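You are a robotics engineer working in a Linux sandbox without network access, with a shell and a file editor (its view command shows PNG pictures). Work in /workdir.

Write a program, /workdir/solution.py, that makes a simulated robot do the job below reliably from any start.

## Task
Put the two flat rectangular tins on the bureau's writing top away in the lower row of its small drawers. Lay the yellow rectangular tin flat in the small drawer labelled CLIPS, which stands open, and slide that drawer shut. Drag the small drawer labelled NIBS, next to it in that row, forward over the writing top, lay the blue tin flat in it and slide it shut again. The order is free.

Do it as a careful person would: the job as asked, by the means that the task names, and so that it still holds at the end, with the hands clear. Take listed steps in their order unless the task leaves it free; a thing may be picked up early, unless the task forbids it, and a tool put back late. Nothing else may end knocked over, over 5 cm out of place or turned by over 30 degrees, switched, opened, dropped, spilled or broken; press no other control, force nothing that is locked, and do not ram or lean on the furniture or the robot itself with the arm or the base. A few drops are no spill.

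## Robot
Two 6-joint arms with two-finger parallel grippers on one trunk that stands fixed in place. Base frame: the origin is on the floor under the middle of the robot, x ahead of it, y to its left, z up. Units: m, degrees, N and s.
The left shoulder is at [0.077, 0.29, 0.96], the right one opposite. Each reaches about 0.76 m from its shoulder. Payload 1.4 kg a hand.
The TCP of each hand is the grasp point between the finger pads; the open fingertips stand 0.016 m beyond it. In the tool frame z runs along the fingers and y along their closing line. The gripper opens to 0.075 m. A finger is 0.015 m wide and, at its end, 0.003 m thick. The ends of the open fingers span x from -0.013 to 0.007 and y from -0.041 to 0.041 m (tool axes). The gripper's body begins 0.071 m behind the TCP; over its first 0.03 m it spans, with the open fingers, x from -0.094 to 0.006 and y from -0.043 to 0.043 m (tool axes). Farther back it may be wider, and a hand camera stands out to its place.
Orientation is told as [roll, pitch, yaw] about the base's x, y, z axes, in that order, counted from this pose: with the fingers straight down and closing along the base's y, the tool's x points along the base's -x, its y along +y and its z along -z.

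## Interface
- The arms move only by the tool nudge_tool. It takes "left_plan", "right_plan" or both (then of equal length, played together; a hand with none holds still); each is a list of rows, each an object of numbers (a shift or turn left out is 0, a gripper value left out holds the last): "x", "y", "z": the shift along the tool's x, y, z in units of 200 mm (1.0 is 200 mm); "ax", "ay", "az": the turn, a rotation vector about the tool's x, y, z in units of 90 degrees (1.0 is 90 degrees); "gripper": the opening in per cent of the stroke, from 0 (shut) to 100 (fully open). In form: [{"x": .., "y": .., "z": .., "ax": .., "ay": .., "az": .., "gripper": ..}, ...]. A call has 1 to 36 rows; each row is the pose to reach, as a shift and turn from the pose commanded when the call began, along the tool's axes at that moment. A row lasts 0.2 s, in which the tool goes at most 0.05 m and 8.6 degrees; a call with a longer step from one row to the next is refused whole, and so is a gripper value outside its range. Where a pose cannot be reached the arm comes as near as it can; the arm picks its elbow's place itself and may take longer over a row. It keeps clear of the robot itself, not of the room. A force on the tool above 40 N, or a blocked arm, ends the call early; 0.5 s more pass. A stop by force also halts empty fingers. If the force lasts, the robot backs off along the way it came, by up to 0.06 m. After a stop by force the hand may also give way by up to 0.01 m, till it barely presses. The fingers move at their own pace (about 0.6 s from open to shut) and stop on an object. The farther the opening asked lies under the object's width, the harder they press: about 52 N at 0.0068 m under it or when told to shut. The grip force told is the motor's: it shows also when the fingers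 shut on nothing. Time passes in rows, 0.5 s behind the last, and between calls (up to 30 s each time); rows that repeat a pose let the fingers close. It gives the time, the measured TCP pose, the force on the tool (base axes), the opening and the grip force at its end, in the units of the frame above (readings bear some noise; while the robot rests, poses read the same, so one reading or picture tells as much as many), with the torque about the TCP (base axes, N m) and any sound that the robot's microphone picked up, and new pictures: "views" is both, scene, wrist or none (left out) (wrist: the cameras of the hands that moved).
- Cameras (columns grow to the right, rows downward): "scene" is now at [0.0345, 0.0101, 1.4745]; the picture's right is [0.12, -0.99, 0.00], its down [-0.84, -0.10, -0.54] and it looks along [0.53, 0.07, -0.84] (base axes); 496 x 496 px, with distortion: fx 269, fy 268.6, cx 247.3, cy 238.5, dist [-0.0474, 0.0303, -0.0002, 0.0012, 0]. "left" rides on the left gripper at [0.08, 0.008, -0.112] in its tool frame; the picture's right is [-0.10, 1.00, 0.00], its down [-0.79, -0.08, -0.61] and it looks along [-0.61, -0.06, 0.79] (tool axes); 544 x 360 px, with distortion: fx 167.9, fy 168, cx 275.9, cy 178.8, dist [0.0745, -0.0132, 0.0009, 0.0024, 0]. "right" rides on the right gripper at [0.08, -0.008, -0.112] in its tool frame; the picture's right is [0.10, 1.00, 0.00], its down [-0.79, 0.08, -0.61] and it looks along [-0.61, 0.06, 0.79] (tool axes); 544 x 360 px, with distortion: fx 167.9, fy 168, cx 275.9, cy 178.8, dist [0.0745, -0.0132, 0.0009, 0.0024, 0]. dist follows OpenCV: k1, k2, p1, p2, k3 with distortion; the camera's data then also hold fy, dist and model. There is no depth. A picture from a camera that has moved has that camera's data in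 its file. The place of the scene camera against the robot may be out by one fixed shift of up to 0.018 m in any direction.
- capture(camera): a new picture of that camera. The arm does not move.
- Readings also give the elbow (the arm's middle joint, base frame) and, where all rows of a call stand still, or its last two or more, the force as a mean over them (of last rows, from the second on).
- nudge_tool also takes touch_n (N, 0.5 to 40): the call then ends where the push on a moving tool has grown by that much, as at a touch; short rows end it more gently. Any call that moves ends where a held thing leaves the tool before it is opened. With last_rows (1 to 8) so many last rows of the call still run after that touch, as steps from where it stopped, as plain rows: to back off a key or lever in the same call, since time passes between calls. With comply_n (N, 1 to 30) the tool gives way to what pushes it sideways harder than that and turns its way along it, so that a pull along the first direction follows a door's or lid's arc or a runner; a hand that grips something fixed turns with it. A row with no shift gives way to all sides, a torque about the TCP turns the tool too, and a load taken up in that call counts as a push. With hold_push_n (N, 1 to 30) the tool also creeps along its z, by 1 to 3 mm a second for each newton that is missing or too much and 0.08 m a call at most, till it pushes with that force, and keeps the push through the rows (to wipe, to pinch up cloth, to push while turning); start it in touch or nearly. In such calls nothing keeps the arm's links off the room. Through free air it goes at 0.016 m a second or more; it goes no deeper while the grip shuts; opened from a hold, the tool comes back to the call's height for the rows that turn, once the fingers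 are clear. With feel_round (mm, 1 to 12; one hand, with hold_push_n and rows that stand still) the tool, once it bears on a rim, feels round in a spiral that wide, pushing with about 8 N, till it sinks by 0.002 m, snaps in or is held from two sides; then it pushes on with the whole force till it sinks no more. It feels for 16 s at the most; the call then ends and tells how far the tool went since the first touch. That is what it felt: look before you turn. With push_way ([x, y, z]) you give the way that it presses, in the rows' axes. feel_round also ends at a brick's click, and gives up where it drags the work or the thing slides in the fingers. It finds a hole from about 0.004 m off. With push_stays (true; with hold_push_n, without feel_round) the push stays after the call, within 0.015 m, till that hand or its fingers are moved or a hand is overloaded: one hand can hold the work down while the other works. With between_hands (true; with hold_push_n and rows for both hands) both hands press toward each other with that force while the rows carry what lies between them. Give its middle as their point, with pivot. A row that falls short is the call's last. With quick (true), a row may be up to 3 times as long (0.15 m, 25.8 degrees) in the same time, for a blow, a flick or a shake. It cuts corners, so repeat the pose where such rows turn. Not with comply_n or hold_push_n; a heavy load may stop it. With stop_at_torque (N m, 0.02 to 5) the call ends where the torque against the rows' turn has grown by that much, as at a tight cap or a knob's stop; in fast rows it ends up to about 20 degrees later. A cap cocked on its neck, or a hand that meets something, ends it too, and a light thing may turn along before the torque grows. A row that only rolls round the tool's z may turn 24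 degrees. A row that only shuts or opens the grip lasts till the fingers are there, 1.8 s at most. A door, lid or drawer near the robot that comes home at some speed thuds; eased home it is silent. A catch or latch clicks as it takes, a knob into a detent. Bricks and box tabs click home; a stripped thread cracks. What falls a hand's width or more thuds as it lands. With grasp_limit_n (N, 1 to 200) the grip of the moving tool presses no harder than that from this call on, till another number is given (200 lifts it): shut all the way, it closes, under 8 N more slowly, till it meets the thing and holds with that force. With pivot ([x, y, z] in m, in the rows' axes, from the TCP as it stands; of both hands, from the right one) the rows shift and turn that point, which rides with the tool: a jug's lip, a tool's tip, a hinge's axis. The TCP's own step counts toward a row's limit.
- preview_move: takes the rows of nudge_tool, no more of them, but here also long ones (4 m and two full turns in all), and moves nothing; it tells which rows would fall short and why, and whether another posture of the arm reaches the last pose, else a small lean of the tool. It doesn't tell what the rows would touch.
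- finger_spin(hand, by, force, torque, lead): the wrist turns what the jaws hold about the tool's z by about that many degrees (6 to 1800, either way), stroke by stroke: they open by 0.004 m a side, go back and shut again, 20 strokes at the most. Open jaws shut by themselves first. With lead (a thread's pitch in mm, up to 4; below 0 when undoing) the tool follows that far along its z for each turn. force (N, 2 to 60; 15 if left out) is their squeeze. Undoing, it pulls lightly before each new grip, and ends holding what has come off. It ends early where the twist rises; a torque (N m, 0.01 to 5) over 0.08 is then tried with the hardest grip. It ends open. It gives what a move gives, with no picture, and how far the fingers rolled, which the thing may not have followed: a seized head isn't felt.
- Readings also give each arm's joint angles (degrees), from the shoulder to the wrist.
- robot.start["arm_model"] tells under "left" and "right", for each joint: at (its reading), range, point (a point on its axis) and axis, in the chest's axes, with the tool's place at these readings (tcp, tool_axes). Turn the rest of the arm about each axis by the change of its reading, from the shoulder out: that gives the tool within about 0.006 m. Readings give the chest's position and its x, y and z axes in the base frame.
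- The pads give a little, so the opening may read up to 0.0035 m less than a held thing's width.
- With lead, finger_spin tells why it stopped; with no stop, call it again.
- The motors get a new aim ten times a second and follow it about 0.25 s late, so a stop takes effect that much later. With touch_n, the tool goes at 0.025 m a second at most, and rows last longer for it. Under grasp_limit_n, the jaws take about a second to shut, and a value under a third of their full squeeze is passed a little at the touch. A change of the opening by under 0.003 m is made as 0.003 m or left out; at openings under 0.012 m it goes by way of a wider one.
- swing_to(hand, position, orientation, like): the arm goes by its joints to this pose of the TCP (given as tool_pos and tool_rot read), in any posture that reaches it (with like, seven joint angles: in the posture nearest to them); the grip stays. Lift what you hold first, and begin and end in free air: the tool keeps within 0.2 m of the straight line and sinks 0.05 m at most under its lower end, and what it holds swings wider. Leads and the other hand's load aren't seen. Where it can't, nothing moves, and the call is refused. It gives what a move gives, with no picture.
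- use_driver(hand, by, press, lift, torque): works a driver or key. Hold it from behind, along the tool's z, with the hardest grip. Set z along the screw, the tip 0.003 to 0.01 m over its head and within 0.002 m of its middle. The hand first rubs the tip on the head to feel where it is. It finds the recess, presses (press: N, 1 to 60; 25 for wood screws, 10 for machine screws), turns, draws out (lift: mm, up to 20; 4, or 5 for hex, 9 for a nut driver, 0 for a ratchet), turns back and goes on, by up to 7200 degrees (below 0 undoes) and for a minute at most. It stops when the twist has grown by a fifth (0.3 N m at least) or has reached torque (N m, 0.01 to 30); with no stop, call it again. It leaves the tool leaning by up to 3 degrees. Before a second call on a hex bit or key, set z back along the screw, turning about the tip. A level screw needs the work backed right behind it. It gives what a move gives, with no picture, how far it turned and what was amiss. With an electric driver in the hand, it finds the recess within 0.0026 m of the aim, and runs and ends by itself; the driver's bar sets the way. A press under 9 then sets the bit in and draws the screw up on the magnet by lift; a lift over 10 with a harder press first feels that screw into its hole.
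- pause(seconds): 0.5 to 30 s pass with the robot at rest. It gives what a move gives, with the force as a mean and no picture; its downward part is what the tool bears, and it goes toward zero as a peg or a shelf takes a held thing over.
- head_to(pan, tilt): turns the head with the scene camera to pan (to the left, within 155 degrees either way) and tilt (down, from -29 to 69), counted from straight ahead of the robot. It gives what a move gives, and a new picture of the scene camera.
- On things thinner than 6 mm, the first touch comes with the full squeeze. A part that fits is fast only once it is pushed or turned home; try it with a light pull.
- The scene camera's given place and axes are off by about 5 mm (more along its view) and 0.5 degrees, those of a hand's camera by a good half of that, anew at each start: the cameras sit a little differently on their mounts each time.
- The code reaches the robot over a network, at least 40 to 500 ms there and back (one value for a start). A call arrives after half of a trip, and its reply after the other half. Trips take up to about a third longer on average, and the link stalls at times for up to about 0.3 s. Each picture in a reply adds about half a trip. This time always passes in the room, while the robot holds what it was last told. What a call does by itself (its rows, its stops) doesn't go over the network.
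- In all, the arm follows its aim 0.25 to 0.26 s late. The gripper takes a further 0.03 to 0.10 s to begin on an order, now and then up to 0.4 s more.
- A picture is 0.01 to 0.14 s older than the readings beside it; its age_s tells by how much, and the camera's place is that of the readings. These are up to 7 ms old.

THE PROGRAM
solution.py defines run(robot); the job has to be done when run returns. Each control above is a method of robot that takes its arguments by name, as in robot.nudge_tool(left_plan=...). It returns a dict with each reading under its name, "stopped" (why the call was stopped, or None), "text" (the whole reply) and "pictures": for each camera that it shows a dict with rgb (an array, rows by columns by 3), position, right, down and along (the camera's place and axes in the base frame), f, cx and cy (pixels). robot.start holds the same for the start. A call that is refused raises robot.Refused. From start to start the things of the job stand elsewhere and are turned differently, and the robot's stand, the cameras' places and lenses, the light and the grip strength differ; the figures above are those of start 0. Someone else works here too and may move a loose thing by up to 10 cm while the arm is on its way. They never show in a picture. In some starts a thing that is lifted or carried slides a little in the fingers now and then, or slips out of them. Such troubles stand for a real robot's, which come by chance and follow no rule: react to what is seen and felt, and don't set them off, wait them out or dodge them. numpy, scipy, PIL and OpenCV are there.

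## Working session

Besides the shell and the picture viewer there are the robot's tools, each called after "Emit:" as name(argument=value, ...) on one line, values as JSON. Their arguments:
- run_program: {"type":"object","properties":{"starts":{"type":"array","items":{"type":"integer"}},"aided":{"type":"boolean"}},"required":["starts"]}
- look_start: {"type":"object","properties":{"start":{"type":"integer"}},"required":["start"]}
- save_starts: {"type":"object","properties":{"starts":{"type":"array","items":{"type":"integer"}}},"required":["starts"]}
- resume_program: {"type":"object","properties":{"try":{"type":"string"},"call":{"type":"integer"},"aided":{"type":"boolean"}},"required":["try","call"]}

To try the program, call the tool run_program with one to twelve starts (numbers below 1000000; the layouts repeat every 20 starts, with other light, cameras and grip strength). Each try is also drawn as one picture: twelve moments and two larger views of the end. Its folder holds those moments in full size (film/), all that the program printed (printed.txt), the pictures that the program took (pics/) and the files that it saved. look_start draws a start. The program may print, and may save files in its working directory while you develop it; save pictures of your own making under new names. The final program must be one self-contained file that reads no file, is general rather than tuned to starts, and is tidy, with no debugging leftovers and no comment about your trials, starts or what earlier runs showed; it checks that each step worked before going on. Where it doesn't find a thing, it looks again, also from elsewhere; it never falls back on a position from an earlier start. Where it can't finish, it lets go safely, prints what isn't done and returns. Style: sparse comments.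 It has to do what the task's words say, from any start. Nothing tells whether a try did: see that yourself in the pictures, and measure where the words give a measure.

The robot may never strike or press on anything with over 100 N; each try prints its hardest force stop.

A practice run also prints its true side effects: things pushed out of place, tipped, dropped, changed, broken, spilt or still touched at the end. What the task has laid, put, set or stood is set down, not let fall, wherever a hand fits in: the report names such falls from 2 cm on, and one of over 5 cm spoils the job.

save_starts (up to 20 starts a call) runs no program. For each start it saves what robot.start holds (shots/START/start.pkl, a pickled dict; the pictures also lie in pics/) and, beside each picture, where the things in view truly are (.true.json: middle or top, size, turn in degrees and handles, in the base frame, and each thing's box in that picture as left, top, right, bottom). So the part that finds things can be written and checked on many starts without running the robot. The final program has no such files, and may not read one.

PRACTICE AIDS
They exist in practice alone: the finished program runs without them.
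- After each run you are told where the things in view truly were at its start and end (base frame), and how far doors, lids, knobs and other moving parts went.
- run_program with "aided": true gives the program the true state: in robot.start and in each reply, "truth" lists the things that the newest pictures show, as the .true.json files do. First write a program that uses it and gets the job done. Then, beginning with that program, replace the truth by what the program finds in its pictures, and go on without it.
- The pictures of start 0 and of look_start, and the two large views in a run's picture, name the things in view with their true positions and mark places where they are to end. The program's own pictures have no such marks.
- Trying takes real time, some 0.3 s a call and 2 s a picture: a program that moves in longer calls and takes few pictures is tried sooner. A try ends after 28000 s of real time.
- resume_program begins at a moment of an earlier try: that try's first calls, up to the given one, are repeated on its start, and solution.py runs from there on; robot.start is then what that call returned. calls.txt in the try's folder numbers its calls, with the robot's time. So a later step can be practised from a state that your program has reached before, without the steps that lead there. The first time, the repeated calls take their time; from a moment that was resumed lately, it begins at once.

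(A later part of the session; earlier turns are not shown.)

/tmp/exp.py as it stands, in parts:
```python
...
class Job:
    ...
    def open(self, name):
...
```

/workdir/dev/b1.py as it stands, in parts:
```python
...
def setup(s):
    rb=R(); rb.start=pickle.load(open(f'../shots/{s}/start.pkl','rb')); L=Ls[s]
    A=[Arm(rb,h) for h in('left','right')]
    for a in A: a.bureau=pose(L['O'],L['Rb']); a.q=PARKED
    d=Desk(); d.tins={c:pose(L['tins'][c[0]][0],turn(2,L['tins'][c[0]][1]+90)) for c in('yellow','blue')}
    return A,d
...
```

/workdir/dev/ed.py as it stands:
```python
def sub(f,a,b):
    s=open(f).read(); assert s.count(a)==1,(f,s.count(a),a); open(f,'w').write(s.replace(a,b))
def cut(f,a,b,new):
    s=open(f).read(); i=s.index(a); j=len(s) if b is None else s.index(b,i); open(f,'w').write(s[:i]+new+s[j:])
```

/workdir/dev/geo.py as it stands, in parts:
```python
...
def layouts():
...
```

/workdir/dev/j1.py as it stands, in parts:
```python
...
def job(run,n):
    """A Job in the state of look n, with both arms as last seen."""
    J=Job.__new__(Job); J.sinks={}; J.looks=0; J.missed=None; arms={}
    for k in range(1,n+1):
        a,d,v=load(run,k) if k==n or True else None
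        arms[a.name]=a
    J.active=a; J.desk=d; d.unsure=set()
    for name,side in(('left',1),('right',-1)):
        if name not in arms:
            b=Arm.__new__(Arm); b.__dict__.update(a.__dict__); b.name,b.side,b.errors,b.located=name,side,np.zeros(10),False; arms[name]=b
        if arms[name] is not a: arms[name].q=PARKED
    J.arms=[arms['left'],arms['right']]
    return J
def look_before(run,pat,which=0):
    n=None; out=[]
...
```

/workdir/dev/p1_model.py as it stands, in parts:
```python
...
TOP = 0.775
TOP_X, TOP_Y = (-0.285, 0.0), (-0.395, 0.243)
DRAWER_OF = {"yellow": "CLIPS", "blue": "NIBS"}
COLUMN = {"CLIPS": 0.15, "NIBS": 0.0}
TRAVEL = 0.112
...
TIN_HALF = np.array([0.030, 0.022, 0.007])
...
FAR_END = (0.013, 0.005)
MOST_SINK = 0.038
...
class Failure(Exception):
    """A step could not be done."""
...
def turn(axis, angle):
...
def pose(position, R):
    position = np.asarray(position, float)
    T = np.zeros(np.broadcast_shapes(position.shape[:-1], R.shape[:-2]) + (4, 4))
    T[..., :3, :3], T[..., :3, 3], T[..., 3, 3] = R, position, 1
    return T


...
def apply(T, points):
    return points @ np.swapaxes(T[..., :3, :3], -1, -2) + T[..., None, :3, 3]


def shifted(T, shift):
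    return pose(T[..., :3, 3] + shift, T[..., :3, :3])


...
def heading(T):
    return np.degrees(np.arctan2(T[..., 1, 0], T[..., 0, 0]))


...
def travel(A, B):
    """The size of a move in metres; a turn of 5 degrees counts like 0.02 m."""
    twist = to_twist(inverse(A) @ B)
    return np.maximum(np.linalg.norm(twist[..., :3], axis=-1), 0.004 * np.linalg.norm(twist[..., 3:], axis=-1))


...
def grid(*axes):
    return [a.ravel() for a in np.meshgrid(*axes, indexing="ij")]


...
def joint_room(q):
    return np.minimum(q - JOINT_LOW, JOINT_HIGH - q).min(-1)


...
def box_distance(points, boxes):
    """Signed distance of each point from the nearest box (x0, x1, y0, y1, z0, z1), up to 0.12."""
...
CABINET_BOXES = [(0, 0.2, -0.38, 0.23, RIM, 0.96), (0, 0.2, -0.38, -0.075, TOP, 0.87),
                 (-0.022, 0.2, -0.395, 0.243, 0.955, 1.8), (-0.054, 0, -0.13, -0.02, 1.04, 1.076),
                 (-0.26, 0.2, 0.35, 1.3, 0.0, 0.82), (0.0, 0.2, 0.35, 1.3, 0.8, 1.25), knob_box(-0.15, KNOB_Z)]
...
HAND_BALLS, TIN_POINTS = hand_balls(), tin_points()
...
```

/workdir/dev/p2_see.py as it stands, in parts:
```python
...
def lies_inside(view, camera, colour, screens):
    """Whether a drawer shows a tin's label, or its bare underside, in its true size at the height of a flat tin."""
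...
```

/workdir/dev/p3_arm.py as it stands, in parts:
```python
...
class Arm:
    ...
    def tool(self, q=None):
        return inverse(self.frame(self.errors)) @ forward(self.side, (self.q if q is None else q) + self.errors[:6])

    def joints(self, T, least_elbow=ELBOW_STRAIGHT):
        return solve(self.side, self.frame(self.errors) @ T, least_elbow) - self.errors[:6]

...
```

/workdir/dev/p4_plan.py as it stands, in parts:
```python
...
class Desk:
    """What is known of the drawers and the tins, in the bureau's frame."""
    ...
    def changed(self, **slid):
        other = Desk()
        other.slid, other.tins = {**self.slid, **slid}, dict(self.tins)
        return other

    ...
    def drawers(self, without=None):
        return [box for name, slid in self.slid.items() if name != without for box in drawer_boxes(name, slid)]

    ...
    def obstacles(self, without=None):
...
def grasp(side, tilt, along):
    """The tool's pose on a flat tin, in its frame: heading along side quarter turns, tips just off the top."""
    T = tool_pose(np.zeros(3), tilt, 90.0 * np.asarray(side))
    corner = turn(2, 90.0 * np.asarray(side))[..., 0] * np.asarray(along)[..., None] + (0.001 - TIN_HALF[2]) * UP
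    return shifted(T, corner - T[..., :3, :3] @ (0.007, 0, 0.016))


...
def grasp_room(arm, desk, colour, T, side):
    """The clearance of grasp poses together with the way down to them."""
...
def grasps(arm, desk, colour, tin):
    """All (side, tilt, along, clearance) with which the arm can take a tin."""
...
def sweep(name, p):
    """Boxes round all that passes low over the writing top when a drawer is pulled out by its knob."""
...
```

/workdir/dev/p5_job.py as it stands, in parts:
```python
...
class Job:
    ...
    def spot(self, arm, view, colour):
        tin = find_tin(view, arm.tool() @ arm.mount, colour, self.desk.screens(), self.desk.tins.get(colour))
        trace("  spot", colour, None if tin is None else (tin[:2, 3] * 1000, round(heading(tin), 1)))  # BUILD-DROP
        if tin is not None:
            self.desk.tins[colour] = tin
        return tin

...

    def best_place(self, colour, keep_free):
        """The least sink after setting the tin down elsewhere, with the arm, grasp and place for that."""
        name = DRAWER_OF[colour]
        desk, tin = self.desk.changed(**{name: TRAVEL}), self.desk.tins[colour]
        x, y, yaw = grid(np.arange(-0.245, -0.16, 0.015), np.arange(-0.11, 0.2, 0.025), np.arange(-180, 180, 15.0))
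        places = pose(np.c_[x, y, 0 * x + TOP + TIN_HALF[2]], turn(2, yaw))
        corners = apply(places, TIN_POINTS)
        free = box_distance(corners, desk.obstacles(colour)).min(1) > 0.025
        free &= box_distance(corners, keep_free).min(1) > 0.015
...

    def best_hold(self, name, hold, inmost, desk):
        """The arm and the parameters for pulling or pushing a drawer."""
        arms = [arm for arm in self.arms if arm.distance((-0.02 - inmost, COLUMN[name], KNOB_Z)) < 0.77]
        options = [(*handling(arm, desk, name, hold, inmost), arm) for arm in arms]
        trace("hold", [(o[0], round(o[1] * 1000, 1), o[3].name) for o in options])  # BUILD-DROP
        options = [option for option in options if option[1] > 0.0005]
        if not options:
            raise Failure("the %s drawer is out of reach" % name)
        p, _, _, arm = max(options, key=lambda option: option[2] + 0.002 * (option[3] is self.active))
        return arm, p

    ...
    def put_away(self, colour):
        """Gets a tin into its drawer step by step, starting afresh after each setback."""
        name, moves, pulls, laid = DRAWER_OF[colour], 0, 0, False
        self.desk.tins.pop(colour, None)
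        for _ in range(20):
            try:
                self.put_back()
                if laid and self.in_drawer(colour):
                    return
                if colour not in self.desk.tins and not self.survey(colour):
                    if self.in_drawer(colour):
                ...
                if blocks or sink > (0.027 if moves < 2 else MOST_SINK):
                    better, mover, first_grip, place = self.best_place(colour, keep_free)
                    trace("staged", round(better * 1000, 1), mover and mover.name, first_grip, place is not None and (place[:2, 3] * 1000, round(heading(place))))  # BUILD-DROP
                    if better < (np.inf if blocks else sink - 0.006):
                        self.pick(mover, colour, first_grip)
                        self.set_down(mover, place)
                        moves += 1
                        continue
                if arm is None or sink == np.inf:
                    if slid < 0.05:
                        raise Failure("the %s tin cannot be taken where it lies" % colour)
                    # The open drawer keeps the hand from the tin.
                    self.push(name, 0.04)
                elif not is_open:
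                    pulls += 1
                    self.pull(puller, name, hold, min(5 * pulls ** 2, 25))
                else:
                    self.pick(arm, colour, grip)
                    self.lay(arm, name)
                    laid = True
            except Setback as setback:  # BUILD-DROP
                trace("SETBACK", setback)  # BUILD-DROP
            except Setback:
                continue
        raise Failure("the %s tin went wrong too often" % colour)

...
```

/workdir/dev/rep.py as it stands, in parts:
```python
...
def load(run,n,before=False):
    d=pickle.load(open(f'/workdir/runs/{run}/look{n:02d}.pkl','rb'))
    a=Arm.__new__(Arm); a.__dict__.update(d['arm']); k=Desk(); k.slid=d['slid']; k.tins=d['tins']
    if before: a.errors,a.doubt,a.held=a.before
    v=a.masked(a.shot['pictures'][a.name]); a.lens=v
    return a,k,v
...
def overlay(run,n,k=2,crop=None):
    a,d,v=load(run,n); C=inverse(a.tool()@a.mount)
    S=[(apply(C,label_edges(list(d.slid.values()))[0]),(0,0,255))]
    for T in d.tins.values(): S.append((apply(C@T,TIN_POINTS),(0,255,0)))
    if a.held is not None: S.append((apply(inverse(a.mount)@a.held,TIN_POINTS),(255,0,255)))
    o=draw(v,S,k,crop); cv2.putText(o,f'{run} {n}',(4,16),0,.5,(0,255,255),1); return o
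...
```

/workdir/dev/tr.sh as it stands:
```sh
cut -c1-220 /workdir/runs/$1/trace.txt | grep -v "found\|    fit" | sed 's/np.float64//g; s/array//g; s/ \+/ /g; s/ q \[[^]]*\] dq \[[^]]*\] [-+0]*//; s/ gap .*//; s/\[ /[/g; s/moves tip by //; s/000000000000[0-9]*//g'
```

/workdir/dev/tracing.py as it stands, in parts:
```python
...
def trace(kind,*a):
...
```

View /tmp/m.png

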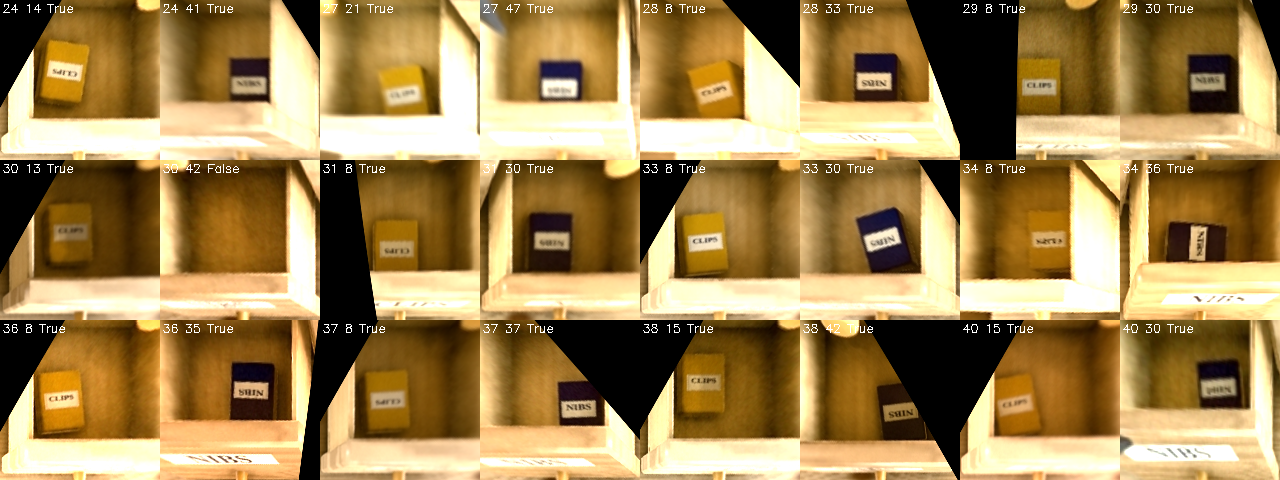

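```bash
cd /workdir/dev; python3 - <<'E'
from ed import *
sub('j1.py',"    return J\n","""    for c in('yellow','blue'): J.spot(a,v,c)
    return J
""")
E
python3 j1.py
```

```text
left 0.7693901835957063 (array([ 60.6, -30. ,   0. ]), -0.135750314416635, -0.12482282398747724)
right 0.7218303900930534 (array([67. , -8.6, 23.1]), 0.003977000713348389, 0.023806765419278675)
021_start30 right [67.  -8.6 23.1] [-214.3   23.5] -17.404312266415438 {'CLIPS': 0.00012955418561658792, 'NIBS': 0.0}
left 22 {0: [(25, -7, 42), (30, -15, 64), (40, 13, 54), (45, 2, 55), (50, -7, 50)], 1: [], 2: [], 3: []}
[inf, inf, inf, inf, inf]
right 47 {0: [(20, -15, 64), (30, 13, 64), (35, 2, 64), (40, -7, 59), (45, -15, 55)], 1: [(20, -5, 47), (25, -15, 50), (30, -23, 32), (40, 5, 29), (45, -5, 8)], 2: [], 3: []}
[21.7, 22.7, 24.0, 25.2, 26.4]
left 0.7691057362952518 (array([ 60.6, -30. ,   0. ]), -0.13311965291143893, -0.12211324263712531)
right 0.7291300166952116 (array([66.6, -8.8, 16.4]), 0.003970503807067871, 0.023818192617030415)
021_start33 right [66.6 -8.8 16.4] [-171.3   77.4] 57.90938696264148 {'CLIPS': 0.00039447471718231616, 'NIBS': 0.0}
left 22 {0: [], 1: [], 2: [], 3: [(25, -15, 64), (30, -23, 58), (40, 5, 32), (45, -5, 21), (50, -15, 15)]}
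[inf, inf, inf, inf, inf]
right 14 {0: [(35, -7, 45), (40, -15, 32), (50, 13, 6)], 1: [], 2: [], 3: []}
[23.1, 24.3, 25.6, 26.9, 29.2]
left 0.7811411123503957 (array([ 60.6, -30. ,   0. ]), -0.13888488546487915, -0.12805143216716874)
right 0.7275755685407728 (array([66.8, -8.9, 30.2]), 0.003969311714172363, 0.023829876988345176)
021_start40 right [66.8 -8.9 30.2] [-158.6  -59.3] 37.43904714463738 {'CLIPS': 0.0, 'NIBS': 0.0}
left 2 {0: [], 1: [], 2: [], 3: [(50, -15, 6)]}
[inf, inf, inf, inf, inf]
right 12 {0: [(20, -15, 23), (30, 2, 24), (35, -7, 10)], 1: [], 2: [], 3: []}
[23.1, 23.8, 25.0, 27.4, 28.8]
```

View /tmp/m.png

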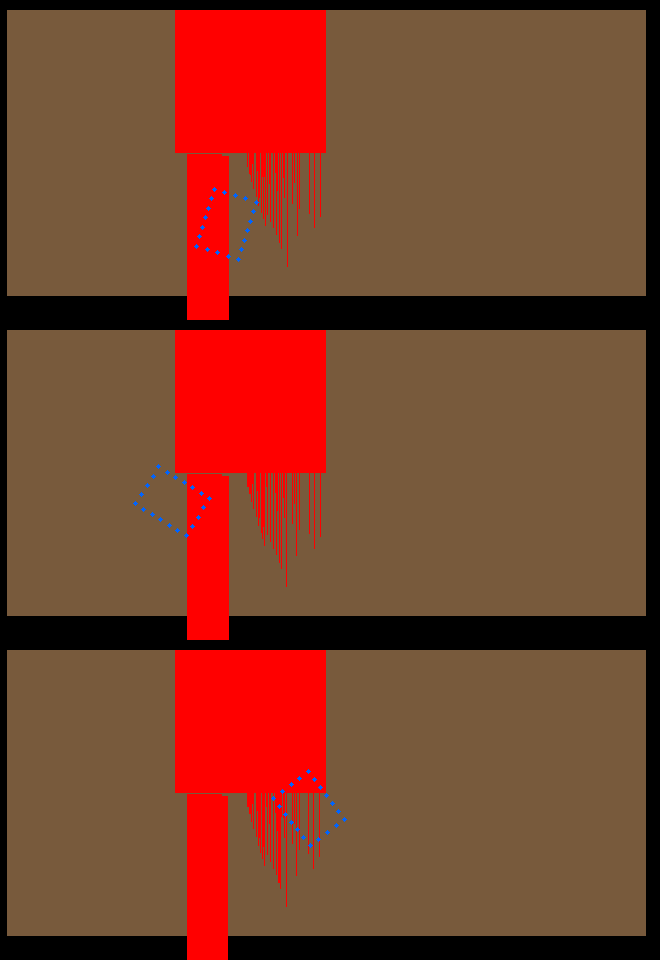

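```bash
cd /workdir/dev; cat > mv.py <<'E'
import re,glob,sys,numpy as np
for run in sorted(sum((glob.glob('/workdir/runs/'+p+'*') for p in sys.argv[1:]),[])):
    if not glob.glob(run+'/trace.txt'): continue
    last={}; why=''
    for l in open(run+'/trace.txt'):
        if 'slipped' in l: why='slip'
        if l.startswith('staged') and 'inf' not in l: why=why or 'staged?'
        m=re.match(r'\s+spot (\w+) \(array\(\[(.*?),(.*?)\]\), np.float64\((.*?)\)',l)
        if m:
            c=m.group(1); p=np.array([float(m.group(i)) for i in(2,3,4)])
            if c in last and np.linalg.norm(p[:2]-last[c][:2])>11:
                print(run.split('/')[-1],c,why,last[c].round(),'->',p.round(),'d %.0f'%np.linalg.norm(p[:2]-last[c][:2])); why=''
            last[c]=p
E
python3 mv.py 015 016 017 020 021; python3 - <<'E'
import geo,numpy as np
L=geo.layouts()
P=np.array([[*L[s]['tins'][c][0][:2]] for s in L for c in 'yb']).reshape(-1,2,2)*1000
print(P.min(0).round(),P.max(0).round())
E
```

```text
015_start1 blue staged? [-199.  -20.  -34.] -> [-198.  -60.  -30.] d 40
015_start1 blue slip [-196.  -59.  -27.] -> [-212.  -53.  -28.] d 17
015_start1 blue  [-212.  -53.  -28.] -> [-220. -120.  -30.] d 68
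015_start12 yellow staged? [-181.  156.  -48.] -> [-230.  170.  -42.] d 50
015_start12 blue slip [-255.  -36.   69.] -> [-243.  113.   89.] d 150
015_start12 blue staged? [-245.  106.   90.] -> [-196.   77.  -89.] d 58
015_start12 blue staged? [-196.   77.  -89.] -> [-187.   68. -116.] d 13
015_start12 blue staged? [-187.   68. -116.] -> [-205.   63.  -94.] d 19
015_start12 blue staged? [-198.   68.  -91.] -> [-192.   86.  -84.] d 19
015_start12 blue staged? [-192.   86.  -84.] -> [-196.   65.  -92.] d 21
015_start12 blue staged? [-195.   67.  -93.] -> [-229.   62.  -91.] d 34
015_start12 blue slip [-229.   65.   88.] -> [-207.   80.   88.] d 26
015_start12 blue  [-207.   80.   88.] -> [-226.   63.   90.] d 25
015_start19 yellow staged? [-164.  159.   15.] -> [-171.  -34.  -33.] d 193
017_start1 blue slip [-199.  -17.  -31.] -> [-198.  -84.  -45.] d 67
017_start12 yellow staged? [-184.  162.  -46.] -> [-234.  116.  -50.] d 67
017_start12 blue staged? [-250.  -29.   70.] -> [-242.  113.   89.] d 142
017_start19 yellow staged? [-166.  160.   16.] -> [-171.  -34.  -27.] d 194
020_start1 blue staged? [-200.  -18.  -33.] -> [-198.  -87.  -45.] d 69
020_start1 blue slip [-196.  -87.  -44.] -> [-205.  -76.  -45.] d 14
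020_start15 blue staged? [-218.    8.    7.] -> [-231.  116.  -13.] d 109
020_start2 yellow  [-233.  187.  -19.] -> [-242.  128.  -19.] d 60
020_start2 blue staged? [-152.   20.  -61.] -> [-202.   94.  -60.] d 89
020_start3 blue slip [-247.   77.  -24.] -> [-229.  115.   15.] d 42
020_start5 blue staged? [-168.   66.  -67.] -> [-197.   94.  -73.] d 40
020_start6 blue staged? [-235.  -38.   75.] -> [-229.  -86.   75.] d 48
021_start24 yellow staged? [-162.  134.  -12.] -> [-234.  190.   -0.] d 92
021_start24 blue staged? [-186.  -24.   92.] -> [-231.  119.   46.] d 150
021_start27 blue staged? [-213.   40.   75.] -> [-215.   66.   74.] d 27
021_start27 blue staged? [-214.   66.   74.] -> [-216.   89.   75.] d 23
021_start28 blue staged? [-243.    0.  -66.] -> [-227.  -84.  -31.] d 86
021_start29 blue staged? [-160.   91.    4.] -> [-235.  111.   31.] d 77
021_start30 yellow slip [-251.  154.  -83.] -> [-231.  142.  -76.] d 23
021_start31 blue staged? [-174.  -29.  -14.] -> [-235.   -7.  -13.] d 64
021_start31 blue staged? [-234.   -7.  -12.] -> [-229.  116.  -14.] d 123
021_start33 blue staged? [-171.   84.   60.] -> [-231.  -86.    1.] d 179
021_start34 blue staged? [-141.   84.  -79.] -> [-182.   91.  -92.] d 42
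021_start34 blue  [-176.   91. -108.] -> [-187.   92.  -84.] d 11
021_start36 blue staged? [-210.   28.  -34.] -> [-230.  -88.  -43.] d 118
021_start37 blue staged? [-236.   26.   21.] -> [-229.  116.   30.] d 91
021_start38 yellow staged? [-204.  142.   70.] -> [-249.  164.   88.] d 50
021_start38 blue staged? [-219.  -23.  -67.] -> [-229.  116.   14.] d 139
021_start40 yellow staged? [-162.   72.   21.] -> [-205.   90.   14.] d 47
021_start40 blue staged? [-159.  -59.   37.] -> [-248.  -68.   41.] d 90Traceback (most recent call last):
  File "<stdin>", line 3, in <module>
TypeError: list indices must be integers or slices, not dict
```

```bash
cd /workdir/dev; cat > mc.py <<'E'
import sys,time,collections
from b1 import *
from p5_job import *
class Sim(Job):
    def __init__(s,A): s.arms=A; s.sinks={}; s.active=None; s.looks=0; s.missed=None; s.loose=list(DRAWER_OF)
    def put_back(s): pass
    def survey(s,c): s.desk.tins[c]=s.true; return True
    def measure(s,n): return s.desk.slid[n]
    def in_drawer(s,c): return s.done is not None
    def pick(s,arm,c,grip): s.taken=c,grip,s.desk.tins.pop(c); s.active=arm
    def set_down(s,arm,place):
        r=s.rng; s.true=shifted(place,r.normal(size=3)*(.003,.003,0))@pose(np.zeros(3),turn(2,r.normal()*2)); s.desk.tins[s.taken[0]]=s.true; s.log+='m'
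    def lay(s,arm,name): s.done=s.sink(arm,name,*s.taken[1]); s.log+='L'
    def pull(s,arm,name,p,f):
        if box_distance(apply(s.true,TIN_POINTS),sweep(name,p)).min()<0: s.log+='!'
        s.desk.slid[name]=TRAVEL; s.log+='p'
    def push(s,name,end,force=None): s.desk.slid[name]=end; s.log+='u'
    def best_hold(s,name,hold,inmost,desk):
        k=name,hold,round(inmost,3),len(desk.tins)
        if k not in s.holds or desk.tins: s.holds[k]=Job.best_hold(s,name,hold,inmost,desk)
        return s.holds[k]
N=int(sys.argv[1]); xr=eval(sys.argv[2])
for lay in map(int,sys.argv[3:]):
    A,d0=setup(lay); J=Sim(A); J.holds={}; rng=J.rng=np.random.default_rng(lay); t0=time.time()
    for colour,slid in(('yellow',dict(CLIPS=TRAVEL,NIBS=0.)),('blue',dict(CLIPS=0.,NIBS=0.)),('blue',dict(CLIPS=0.,NIBS=TRAVEL))):
        res=[]; bad=[]; y0=COLUMN[DRAWER_OF[colour]]
        while len(res)<N:
            J.desk=Desk().changed(**slid); T=pose((rng.uniform(*xr),rng.uniform(max(y0-.16,-.125),min(y0+.16,.205)),TOP+TIN_HALF[2]),turn(2,rng.uniform(-90,90)))
            if box_distance(apply(T,TIN_POINTS),J.desk.obstacles()).min()<0.005: continue
            J.true=T; J.done=None; J.log=''
            try: J.put_away(colour); res.append(J.done)
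            except Failure as f: res.append(np.inf); J.log+=' '+str(f)[-25:]
            if res[-1]>1 or '!' in J.log or len(J.log)>4: bad.append(f'({T[0,3]*1000:.0f},{T[1,3]*1000:.0f},{heading(T):.0f}) {J.log}')
        r=np.array(res); print(lay,colour,slid['NIBS']>0,'fail %d/%d'%((r>1).sum(),N),'sink med %.0f max %.0f'%(np.median(r[r<1])*1000,r[r<1].max()*1000),bad,flush=True)
    print('  %.0fs'%(time.time()-t0))
E
python3 - <<'E'
from ed import *
cut('p5_job.py','    def best_place(','    def best_hold(','''    def places(self, colour, keep_free):
        """Poses for a tin on the free writing top, each with the sink that it promises."""
        name = DRAWER_OF[colour]
        desk = self.desk.changed(**{name: TRAVEL})
        x, y, yaw = grid(np.arange(-0.245, -0.16, 0.015), np.arange(-0.11, 0.2, 0.025), np.arange(-180, 180, 15.0))
        places = pose(np.c_[x, y, 0 * x + TOP + TIN_HALF[2]], turn(2, yaw))
        corners = apply(places, TIN_POINTS)
        free = box_distance(corners, desk.obstacles(colour)).min(1) > 0.025
        free &= box_distance(corners, keep_free).min(1) > 0.015
        places = places[free & (corners[..., 0].min(1) > TOP_X[0] + 0.012) & (corners[..., 1].max(1) < TOP_Y[1] - 0.025)]
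        # Where the way has to be cleared, any place is better than none.
        value = np.full(len(places), 2 * MOST_SINK if keep_free else np.inf)
        for arm in self.arms:
            for tilt in np.arange(10.0, 41, 5):
                sink = self.sink(arm, name, 0, tilt, FAR_END[0])
                for side in (0, 2):
                    T = places @ grasp(side, tilt, FAR_END[0])
                    # A place should do also if the tin ends up a little off.
                    ease = joint_room(arm.joints(T))
                    worth = sink + 0.001 * np.maximum(14 - ease, 0)
                    better = np.flatnonzero((value > worth) & (ease > 5))
                    better = better[grasp_room(arm, desk, colour, T[better], side) > 0.012]
                    value[better] = worth[better]
        return places[value < 1], value[value < 1]

    def best_place(self, colour, keep_free):
        """The least sink after setting the tin down elsewhere, with the arm, grasp and place for that."""
        tin, (places, value) = self.desk.tins[colour], self.places(colour, keep_free)
        options = [(np.inf, np.inf, None, None, None)]
        for arm in self.arms if len(places) else ():
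            found = grasps(arm, self.desk, colour, tin)
            for side in range(4):
                own = sorted((0.0001 * tilt + 0.15 * abs(along + 0.005) - 0.5 * min(room, 0.012), tilt, along)
                             for s, tilt, along, room in found if s == side)
                for cost, tilt, along in own[:1] + own[4::6]:
                    fits = grasp_room(arm, self.desk, colour, places @ grasp(side, tilt, along), side) > 0.008
                    cost += 0.004 * (side % 2) + 0.002 * (arm is not self.active)
                    total = np.where(fits, value + cost + 0.01 * travel(tin, places), np.inf)
                    best = np.argmin(total)
                    if fits[best]:
                        options.append((total[best], value[best], arm, (side, tilt, along), places[best]))
        return min(options, key=lambda option: option[0])[1:]

''')
sub('p5_job.py','''                if arm is None or sink == np.inf:
''','''                if blocks:
                    raise Failure("the %s tin lies in the way of its drawer and cannot be taken there" % colour)
                if is_open and sink == np.inf:
''')
sub('p5_job.py','''                    if slid < 0.05:
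                        raise Failure("the %s tin cannot be taken where it lies" % colour)
                    # The open drawer keeps the hand from the tin.
''','''                    if pushed:
                        raise Failure("the %s tin cannot be taken where it lies" % colour)
                    # The open drawer may keep the hand from the tin.
                    pushed = True
''')
sub('p5_job.py','name, moves, pulls, laid = DRAWER_OF[colour], 0, 0, False','name, moves, pulls, pushed, laid = DRAWER_OF[colour], 0, 0, False, False')
E
(timeout 560 python3 mc.py 14 "(-0.255,-0.12)" 0 15 1 > /tmp/mc1.txt 2>&1 &) ; timeout 560 python3 mc.py 14 "(-0.255,-0.12)" 12 8 2 > /tmp/mc2.txt 2>&1; cat /tmp/mc1.txt /tmp/mc2.txt
```

```text
0 yellow False fail 0/14 sink med 20 max 26 []
0 blue False fail 0/14 sink med 21 max 27 []
0 blue True fail 0/14 sink med 21 max 27 []
  23s
15 yellow False fail 0/14 sink med 5 max 7 []
15 blue False fail 0/14 sink med 25 max 29 []
15 blue True fail 0/14 sink med 27 max 30 []
  26s
1 yellow False fail 0/14 sink med 1 max 1 []
12 yellow False fail 0/14 sink med 31 max 35 []
12 blue False fail 0/14 sink med 6 max 11 []
12 blue True fail 0/14 sink med 6 max 12 []
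  29s
8 yellow False fail 0/14 sink med 19 max 26 []
8 blue False fail 0/14 sink med 1 max 4 []
8 blue True fail 1/14 sink med 1 max 4 ['(-146,149,27) up ot be taken where it lies']
  15s
2 yellow False fail 0/14 sink med 10 max 10 []
2 blue False fail 0/14 sink med 2 max 3 []
2 blue True fail 0/14 sink med 2 max 2 []
  16s
```

```bash
cd /workdir/dev; cat /tmp/mc1.txt | tail -3; (timeout 560 python3 mc.py 24 "(-0.15,-0.04)" 0 15 1 5 > /tmp/mc1.txt 2>&1 &) ; timeout 560 python3 mc.py 24 "(-0.15,-0.04)" 12 8 2 19 > /tmp/mc2.txt 2>&1; sleep 20; cat /tmp/mc1.txt /tmp/mc2.txt | sed 's/ot be taken where it lies/X/g; s/and cannot be taken there/B/g; s/tin went wrong too often/LOOP/g' | cut -c1-420
```

```text
  26s
1 yellow False fail 0/14 sink med 1 max 1 []
1 blue False fail 0/14 sink med 1 max 1 []
0 yellow False fail 10/24 sink med 20 max 25 ['(-60,-9,64) up X', '(-81,8,60) up X', '(-44,-7,65) up X', '(-48,47,7) u B', '(-59,-8,-24) up X', '(-55,3,-21) up X', '(-55,179,2) u B', '(-70,9,-19) up X', '(-87,10,-20) up X', '(-47,137,58) u B']
0 blue False fail 6/24 sink med 21 max 27 ['(-46,-79,63)  B', '(-57,68,-24)  B', '(-60,-11,-37)  B', '(-121,-122,-3) pup X', '(-101,-9,-35)  B', '(-69,102,16)  B']
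0 blue True fail 8/24 sink med 21 max 21 ['(-47,-118,-57) up X', '(-128,-115,88) up X', '(-67,116,-65) u B', '(-43,-21,-75) u B', '(-50,-10,58) u B', '(-53,126,9) up X', '(-52,120,6) up X', '(-75,115,14) up X']
  31s
15 yellow False fail 6/24 sink med 5 max 9 ['(-43,158,62) u B', '(-51,9,22) up X', '(-56,-5,-6) up X', '(-44,25,-32) up X', '(-51,169,-6) u B', '(-76,18,24) up X']
15 blue False fail 5/24 sink med 25 max 30 ['(-79,-53,31)  B', '(-68,32,24)  B', '(-58,-63,76)  B', '(-49,48,-70)  B', '(-73,-50,-0)  B']
15 blue True fail 5/24 sink med 25 max 25 ['(-41,125,53) up X', '(-58,-112,49) u B', '(-47,-118,49) up X', '(-89,-120,85) up X', '(-50,8,-69) u B']
  34s
1 yellow False fail 1/24 sink med 1 max 6 ['(-41,153,-25) u B']
1 blue False fail 0/24 sink med 1 max 1 []
1 blue True fail 2/24 sink med 1 max 1 ['(-82,-114,-73) u B', '(-55,-111,33) u B']
  54s
5 yellow False fail 3/24 sink med 5 max 27 ['(-41,146,56) u B', '(-41,30,58) up X', '(-44,20,51) up X']
5 blue False fail 1/24 sink med 1 max 1 ['(-46,-107,-82)  B']
5 blue True fail 4/24 sink med 1 max 6 ['(-57,-116,-67) u B', '(-86,-122,-85) up X', '(-47,-15,-28) u B', '(-43,9,-68) u B']
  53s
12 yellow False fail 7/24 sink med 29 max 31 ['(-47,130,67) u B', '(-49,147,18) u B', '(-62,150,81) u B', '(-41,121,-4) u B', '(-59,169,-82) u B', '(-41,154,-75) u B', '(-64,13,-35) up X']
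12 blue False fail 2/24 sink med 6 max 6 ['(-58,-73,27)  B', '(-47,96,83)  B']
12 blue True fail 5/24 sink med 7 max 12 ['(-46,13,-40) u B', '(-57,-114,-33) u B', '(-119,-120,21) up X', '(-42,149,-88) up X', '(-65,128,-28) up X']
  50s
8 yellow False fail 2/24 sink med 19 max 25 ['(-58,145,-79) u B', '(-52,172,-9) u B']
8 blue False fail 4/24 sink med 1 max 1 ['(-59,27,58)  B', '(-64,-105,-53)  B', '(-73,51,-13)  B', '(-85,100,3)  B']
8 blue True fail 3/24 sink med 1 max 14 ['(-86,105,-13) u B', '(-46,-9,-15) u B', '(-41,-24,-88) u B']
  29s
2 yellow False fail 2/24 sink med 10 max 26 ['(-53,136,63) u B', '(-49,148,69) u B']
2 blue False fail 1/24 sink med 2 max 2 ['(-64,-110,8) pup X']
2 blue True fail 1/24 sink med 2 max 4 ['(-68,-118,-81) up X']
  49s
19 yellow False fail 9/24 sink med 18 max 23 ['(-57,35,-20) up X', '(-54,169,16) u B', '(-41,143,-57) u B', '(-44,163,-35) u B', '(-45,158,-65) u B', '(-74,-8,-25) up X', '(-57,139,-85) u B', '(-53,36,-39) u B', '(-41,132,77) u B']
19 blue False fail 4/24 sink med 1 max 1 ['(-51,40,-40)  B', '(-61,-108,-64)  B', '(-55,-49,-26)  B', '(-73,117,88) pup X']
19 blue True fail 9/24 sink med 1 max 4 ['(-51,-119,-34) up X', '(-87,152,22) up X', '(-47,143,-42) up X', '(-55,123,44) up X', '(-52,125,-23) up X', '(-70,117,-26) up X', '(-49,156,-24) up X', '(-46,116,62) u B', '(-43,-13,-59) u B']
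  38s
```

```bash
cd /workdir/dev; sh tr.sh 021_start34 | sed -n '/^staged/,/^laying/p' | grep -v "fix\|resync\|synced" | cut -c1-120 | tail -62; echo; sh tr.sh 021_start27 | sed -n '/^release/,/^staged/p' | grep -v "fix\|resync\|synced" | cut -c1-120 | head -70
```

```text
 r t173 at [-130.8 0.6 806.4] err [-0.8 0.7 0.6] F [6.5, 0.3, -3.6]
 STOP stopped in row 3 (right hand): the force on the tool changed by as much as was asked; the commanded pose now lies 
 r t174 at [-131.6 1.7 805.8] err [0. 0. 0.] F [0.0, -1.0, -0.4]
 r t180 at [-161.3 1.5 821.4] err [-0.8 0.1 -4.2] F [3.6, 1.1, -2.4]
 look 21 at [-161.5 -0.9 821.1]
 r t185 at [-110.9 7.9 927.5] err [0.1 1.3 2.4] F [-6.5, 0.0, 0.6]
 CLIPS -0.2
 NIBS 107.9
 look 22 at [-111.1 7. 927.5]
hold [(([-5. , 5.9, -3.5]), 10.6, 'right')]
direct blue -0.2 right (2, (40.0), (0.013)) False
 r t190 at [-163.2 -0.6 832.4] err [1.1 0. 2.9] F [-4.0, -0.4, 1.5]
 look 23 at [-162.8 -0.1 833. ]
 r t193 at [-148. -0.6 819. ] err [0.1 -0.1 1.3] F [-4.7, -0.2, 1.1]
 look 24 at [-148. 1.2 819.2]
 r t195 at [-131.6 -1.2 808.4] err [0.4 -0.9 2.5] F [-5.4, 0.0, 1.3]
 r t197 at [-131.2 -0.4 805.1] err [0.7 -0.1 -0.9] F [-5.3, -1.6, 2.5]
 knob 0.0211
 r t201 at [-130.9 -0.1 806.3] err [2. 0.2 0.4] F [4.9, 1.4, -1.1]
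 STOP stopped in row 17 (right hand): the force on the tool changed by as much as was asked; the commanded pose now lies
 r t205 at [-135.3 0.7 805.9] err [0. 0. 0.] F [-0.8, 0.0, -0.7]
 r t211 at [-165.2 0.2 821.7] err [-0.4 -0.1 -2.7] F [3.4, -0.3, -2.1]
 look 25 at [-165.4 -1.4 820.9]
 r t216 at [-110.6 5.8 926.2] err [0.4 -0.7 1.1] F [-5.8, 0.5, -0.6]
 CLIPS -0.4
 NIBS 112.1
 look 26 at [-110.6 5.4 926.3]
direct blue -0.2 right (2, (40.0), (0.013)) False
 r t221 at [-181.5 65.7 835.4] err [1.8 -0.1 2.6] F [-7.8, 1.0, -0.5]
 NIBS 112.2
 look 27 at [-180.3 65.4 834.7]
 spot blue (([-181.7, 90.7]), (-92.3))
 r t225 at [-181.5 82.8 813.5] err [0.5 -0.9 2.7] F [0.6, -0.2, 2.2]
 NIBS 112.4
 look 28 at [-180.8 80.4 813.5]
 spot blue (([-175.5, 91.2]), (-108.0))
 r t228 at [-182.4 58.5 835.6] err [-0.4 -1. -2.8] F [-1.8, 0.6, -1.8]
SETBACK the tin lies elsewhere now
direct blue -0.2 right (2, (40.0), (0.013)) False
 r t231 at [-184.1 66.8 829.9] err [-0.7 -0.1 -2.8] F [7.1, -0.2, -0.4]
 NIBS 112.5
 look 29 at [-185. 67.3 829.2]
 spot blue (([-186.6, 92. ]), (-84.5))
 r t235 at [-191.1 48.3 850.9] err [-0. 0.7 -3.3] F [2.3, 0.0, -1.5]
SETBACK the tin lies elsewhere now
direct blue -0.2 right (1, (40.0), (0.005)) False
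 r t239 at [-219.5 88.4 831.4] err [0.4 -0.4 -1.4] F [4.3, 1.9, -1.5]
 look 30 at [-220.4 90.3 831.3]
 spot blue (([-181.3, 92.2]), (-90.2))
 r t242 at [-194.3 91. 813.7] err [1.9 -0.5 2.9] F [-4.2, -1.3, 0.2]
 look 31 at [-194.3 93. 814.3]
 spot blue (([-180. , 91.8]), (-89.9))
 r t245 at [-178. 92. 796.] err [1.9 0.2 3.2] F [-5.0, -1.5, 0.6]
 r t247 at [-178.5 91. 794.9] err [1.4 -0.8 2.1] F [-3.1, -0.9, 0.7]
 r t248 at [-179.2 90.8 791.7] err [0.8 -1. -1. ] F [-4.3, -1.1, 2.3]
 look 32 at [-178.9 90.3 792.1]
 spot blue (([-178.5, 91.5]), (-92.3))
 gripped 0.0595
 r t253 at [-199.7 89.9 808.7] err [-2. -0.9 -5.3] F [4.6, 0.5, -2.2]
 held [5.7 0. 2.9 -14.8] 0.81 0.75 0.96
 look 33 at [-200. 88.3 807.9]
laying [-35.5 -0.2 816. ] 0.4

release [-1. 0.1 -0.7] [-49.9 141. 808.2]
 r t65 at [-80.3 142.2 918. ] err [-0. 0.2 -2.6] F [-1.9, 0.1, -0.8]
 r t70 at [-145.1 68.6 1021.7] err [0.3 0.8 -2.2] F [5.8, -0.5, 1.8]
 CLIPS 111.3
 NIBS -0.3
 look 8 at [-145.9 71.4 1022.4]
 inside False
 r t74 at [-126.8 97.6 975. ] err [-0.8 0.4 0.6] F [-6.3, 1.5, -1.7]
 CLIPS 111.3
 NIBS -0.4
 look 9 at [-125.7 95.8 975.2]
 inside False
 r t77 at [-106.5 203.6 1027.2] err [0.1 -0. -0.8] F [6.4, 0.0, 1.4]
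 CLIPS 111.3
 NIBS -0.2
 look 10 at [-106.7 202.6 1026. ]
 inside False
 r t81 at [-140.1 139.4 990. ] err [0.1 0.9 -0.9] F [5.4, -0.2, 1.3]
 CLIPS 111.0
 NIBS -0.0
 look 11 at [-140.8 141.5 990.8]
 inside False
 r t85 at [-246.6 84.3 972.7] err [0.8 0.8 0.3] F [3.4, 0.0, 0.6]
 CLIPS 110.4
 look 12 at [-245.6 83.7 973. ]
 spot yellow None
 spot blue (([-212. , 39.8]), (76.5))
 r t89 at [-264. 138.7 916.5] err [-0.9 1. 1.2] F [-4.4, 0.4, -0.1]
 look 13 at [-262.9 138.2 917.1]
 spot yellow None
 spot blue (([-212.5, 39.8]), (74.0))
 r t94 at [-227.9 -61. 941.2] err [1. -1. -0.4] F [2.6, -2.4, 1.2]
 CLIPS 110.8
 look 14 at [-228.9 -59. 941. ]
 spot yellow None
 spot blue (([-212.7, 39.3]), (73.5))
 r t98 at [-273.8 -34.5 963.5] err [-0.4 0.1 0.7] F [2.3, -2.1, 1.6]
 CLIPS 111.5
 look 15 at [-272.7 -35.7 964.1]
 spot yellow None
 spot blue (([-212.7, 39.2]), (74.3))
 r t102 at [-274. -140. 949.] err [1.1 -0. 2. ] F [1.8, -1.3, 2.5]
 CLIPS 111.5
 look 16 at [-275. -138.1 948. ]
 spot yellow None
 spot blue (([-212.6, 39.1]), (73.9))
 r t108 at [-211.2 -2.6 873.7] err [2.4 1.8 1.8] F [-4.6, 1.0, 0.5]
 CLIPS 111.1
 look 17 at [-209.4 -3.3 874.6]
 spot yellow None
 spot blue (([-212.5, 39.8]), (75.6))
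 r t114 at [-146.5 68.4 1024. ] err [-1.1 0.6 0.1] F [-5.0, 0.7, -2.2]
 CLIPS 111.0
 NIBS -0.4
 look 18 at [-147.1 68.3 1023.6]
 inside False
 r t117 at [-107.6 70.3 924.4] err [-0.2 1.1 1.1] F [1.3, 0.2, 1.9]
 CLIPS 111.2
 NIBS -0.7
 look 19 at [-108.7 72.3 924.2]
 inside False
 r t121 at [-102.3 170.5 1008.8] err [-1.1 -0.9 0.6] F [-5.7, -0.9, -2.3]
 CLIPS 111.2
 NIBS 0.5
 look 20 at [-101. 167.7 1008.4]
 inside False
 r t129 at [-144.3 75.5 986.3] err [-0.3 -0.6 -0.1] F [-5.0, 2.3, -2.3]
 look 21 at [-143.9 76.5 987. ]
 inside True
hold [(([-0.1, 0. , 21.5, -3.7, 73.9]), 15.3, 'right')]
```

```bash
cd /workdir/dev; python3 - <<'E'
from rep import *
ims=[overlay('021_start34',n,1) for n in(27,28,29,30,32,33)]+[overlay('021_start27',n,1) for n in(8,9,10,11,19,20)]
cv2.imwrite('/tmp/m.png',np.vstack([np.hstack(ims[i:i+3]) for i in range(0,12,3)]))
import p2_see
o=p2_see.oblongs
def ob(v,s):
    g,t=np.median(v[s]),np.sort(v[s])[-150]; print('   ',s.sum(),round(g),round(t),[tuple(int(round(x)) for x in e) for e in o(v,s) if e[0]>6]); return []
p2_see.oblongs=ob
for n in (8,9,10,11,18,19,20,21):
    a,d,v=load('021_start27',n); print(n); lies_inside(v,a.tool()@a.mount,'yellow',d.drawers()+CABINET_BOXES)
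E
grep -B3 "spot blue" ../runs/021_start34/trace.txt | grep "  fit" | tail -7
```

```text
8
    10981 32 95 []
    10981 17 41 []
9
    10540 26 50 []
    10540 19 39 []
10
    9831 34 70 []
    9831 16 45 [(18, 46, 16, 45)]
11
    11284 31 84 []
    11284 18 39 [(18, 44, 18, 39)]
18
    10558 29 89 []
    10558 18 42 []
19
    9861 28 48 []
    9861 18 38 []
20
    11020 26 96 []
    11020 18 41 []
21
    10944 33 105 [(17, 35, 33, 105)]
    10944 17 44 []
    fit [-182.3   91.2] [100.  84.  20.]
    fit [-181.7   90.7] [100.  77.  12.]
    fit [-175.5   91.2] [100.  76.   5.]
    fit [-186.6   92. ] [100.  70.   7.]
    fit [-181.3   92.2] [100.  87.  20.]
    fit [-180.    91.8] [100.  87.  19.]
    fit [-178.5   91.5] [94. 76. 23.]
```

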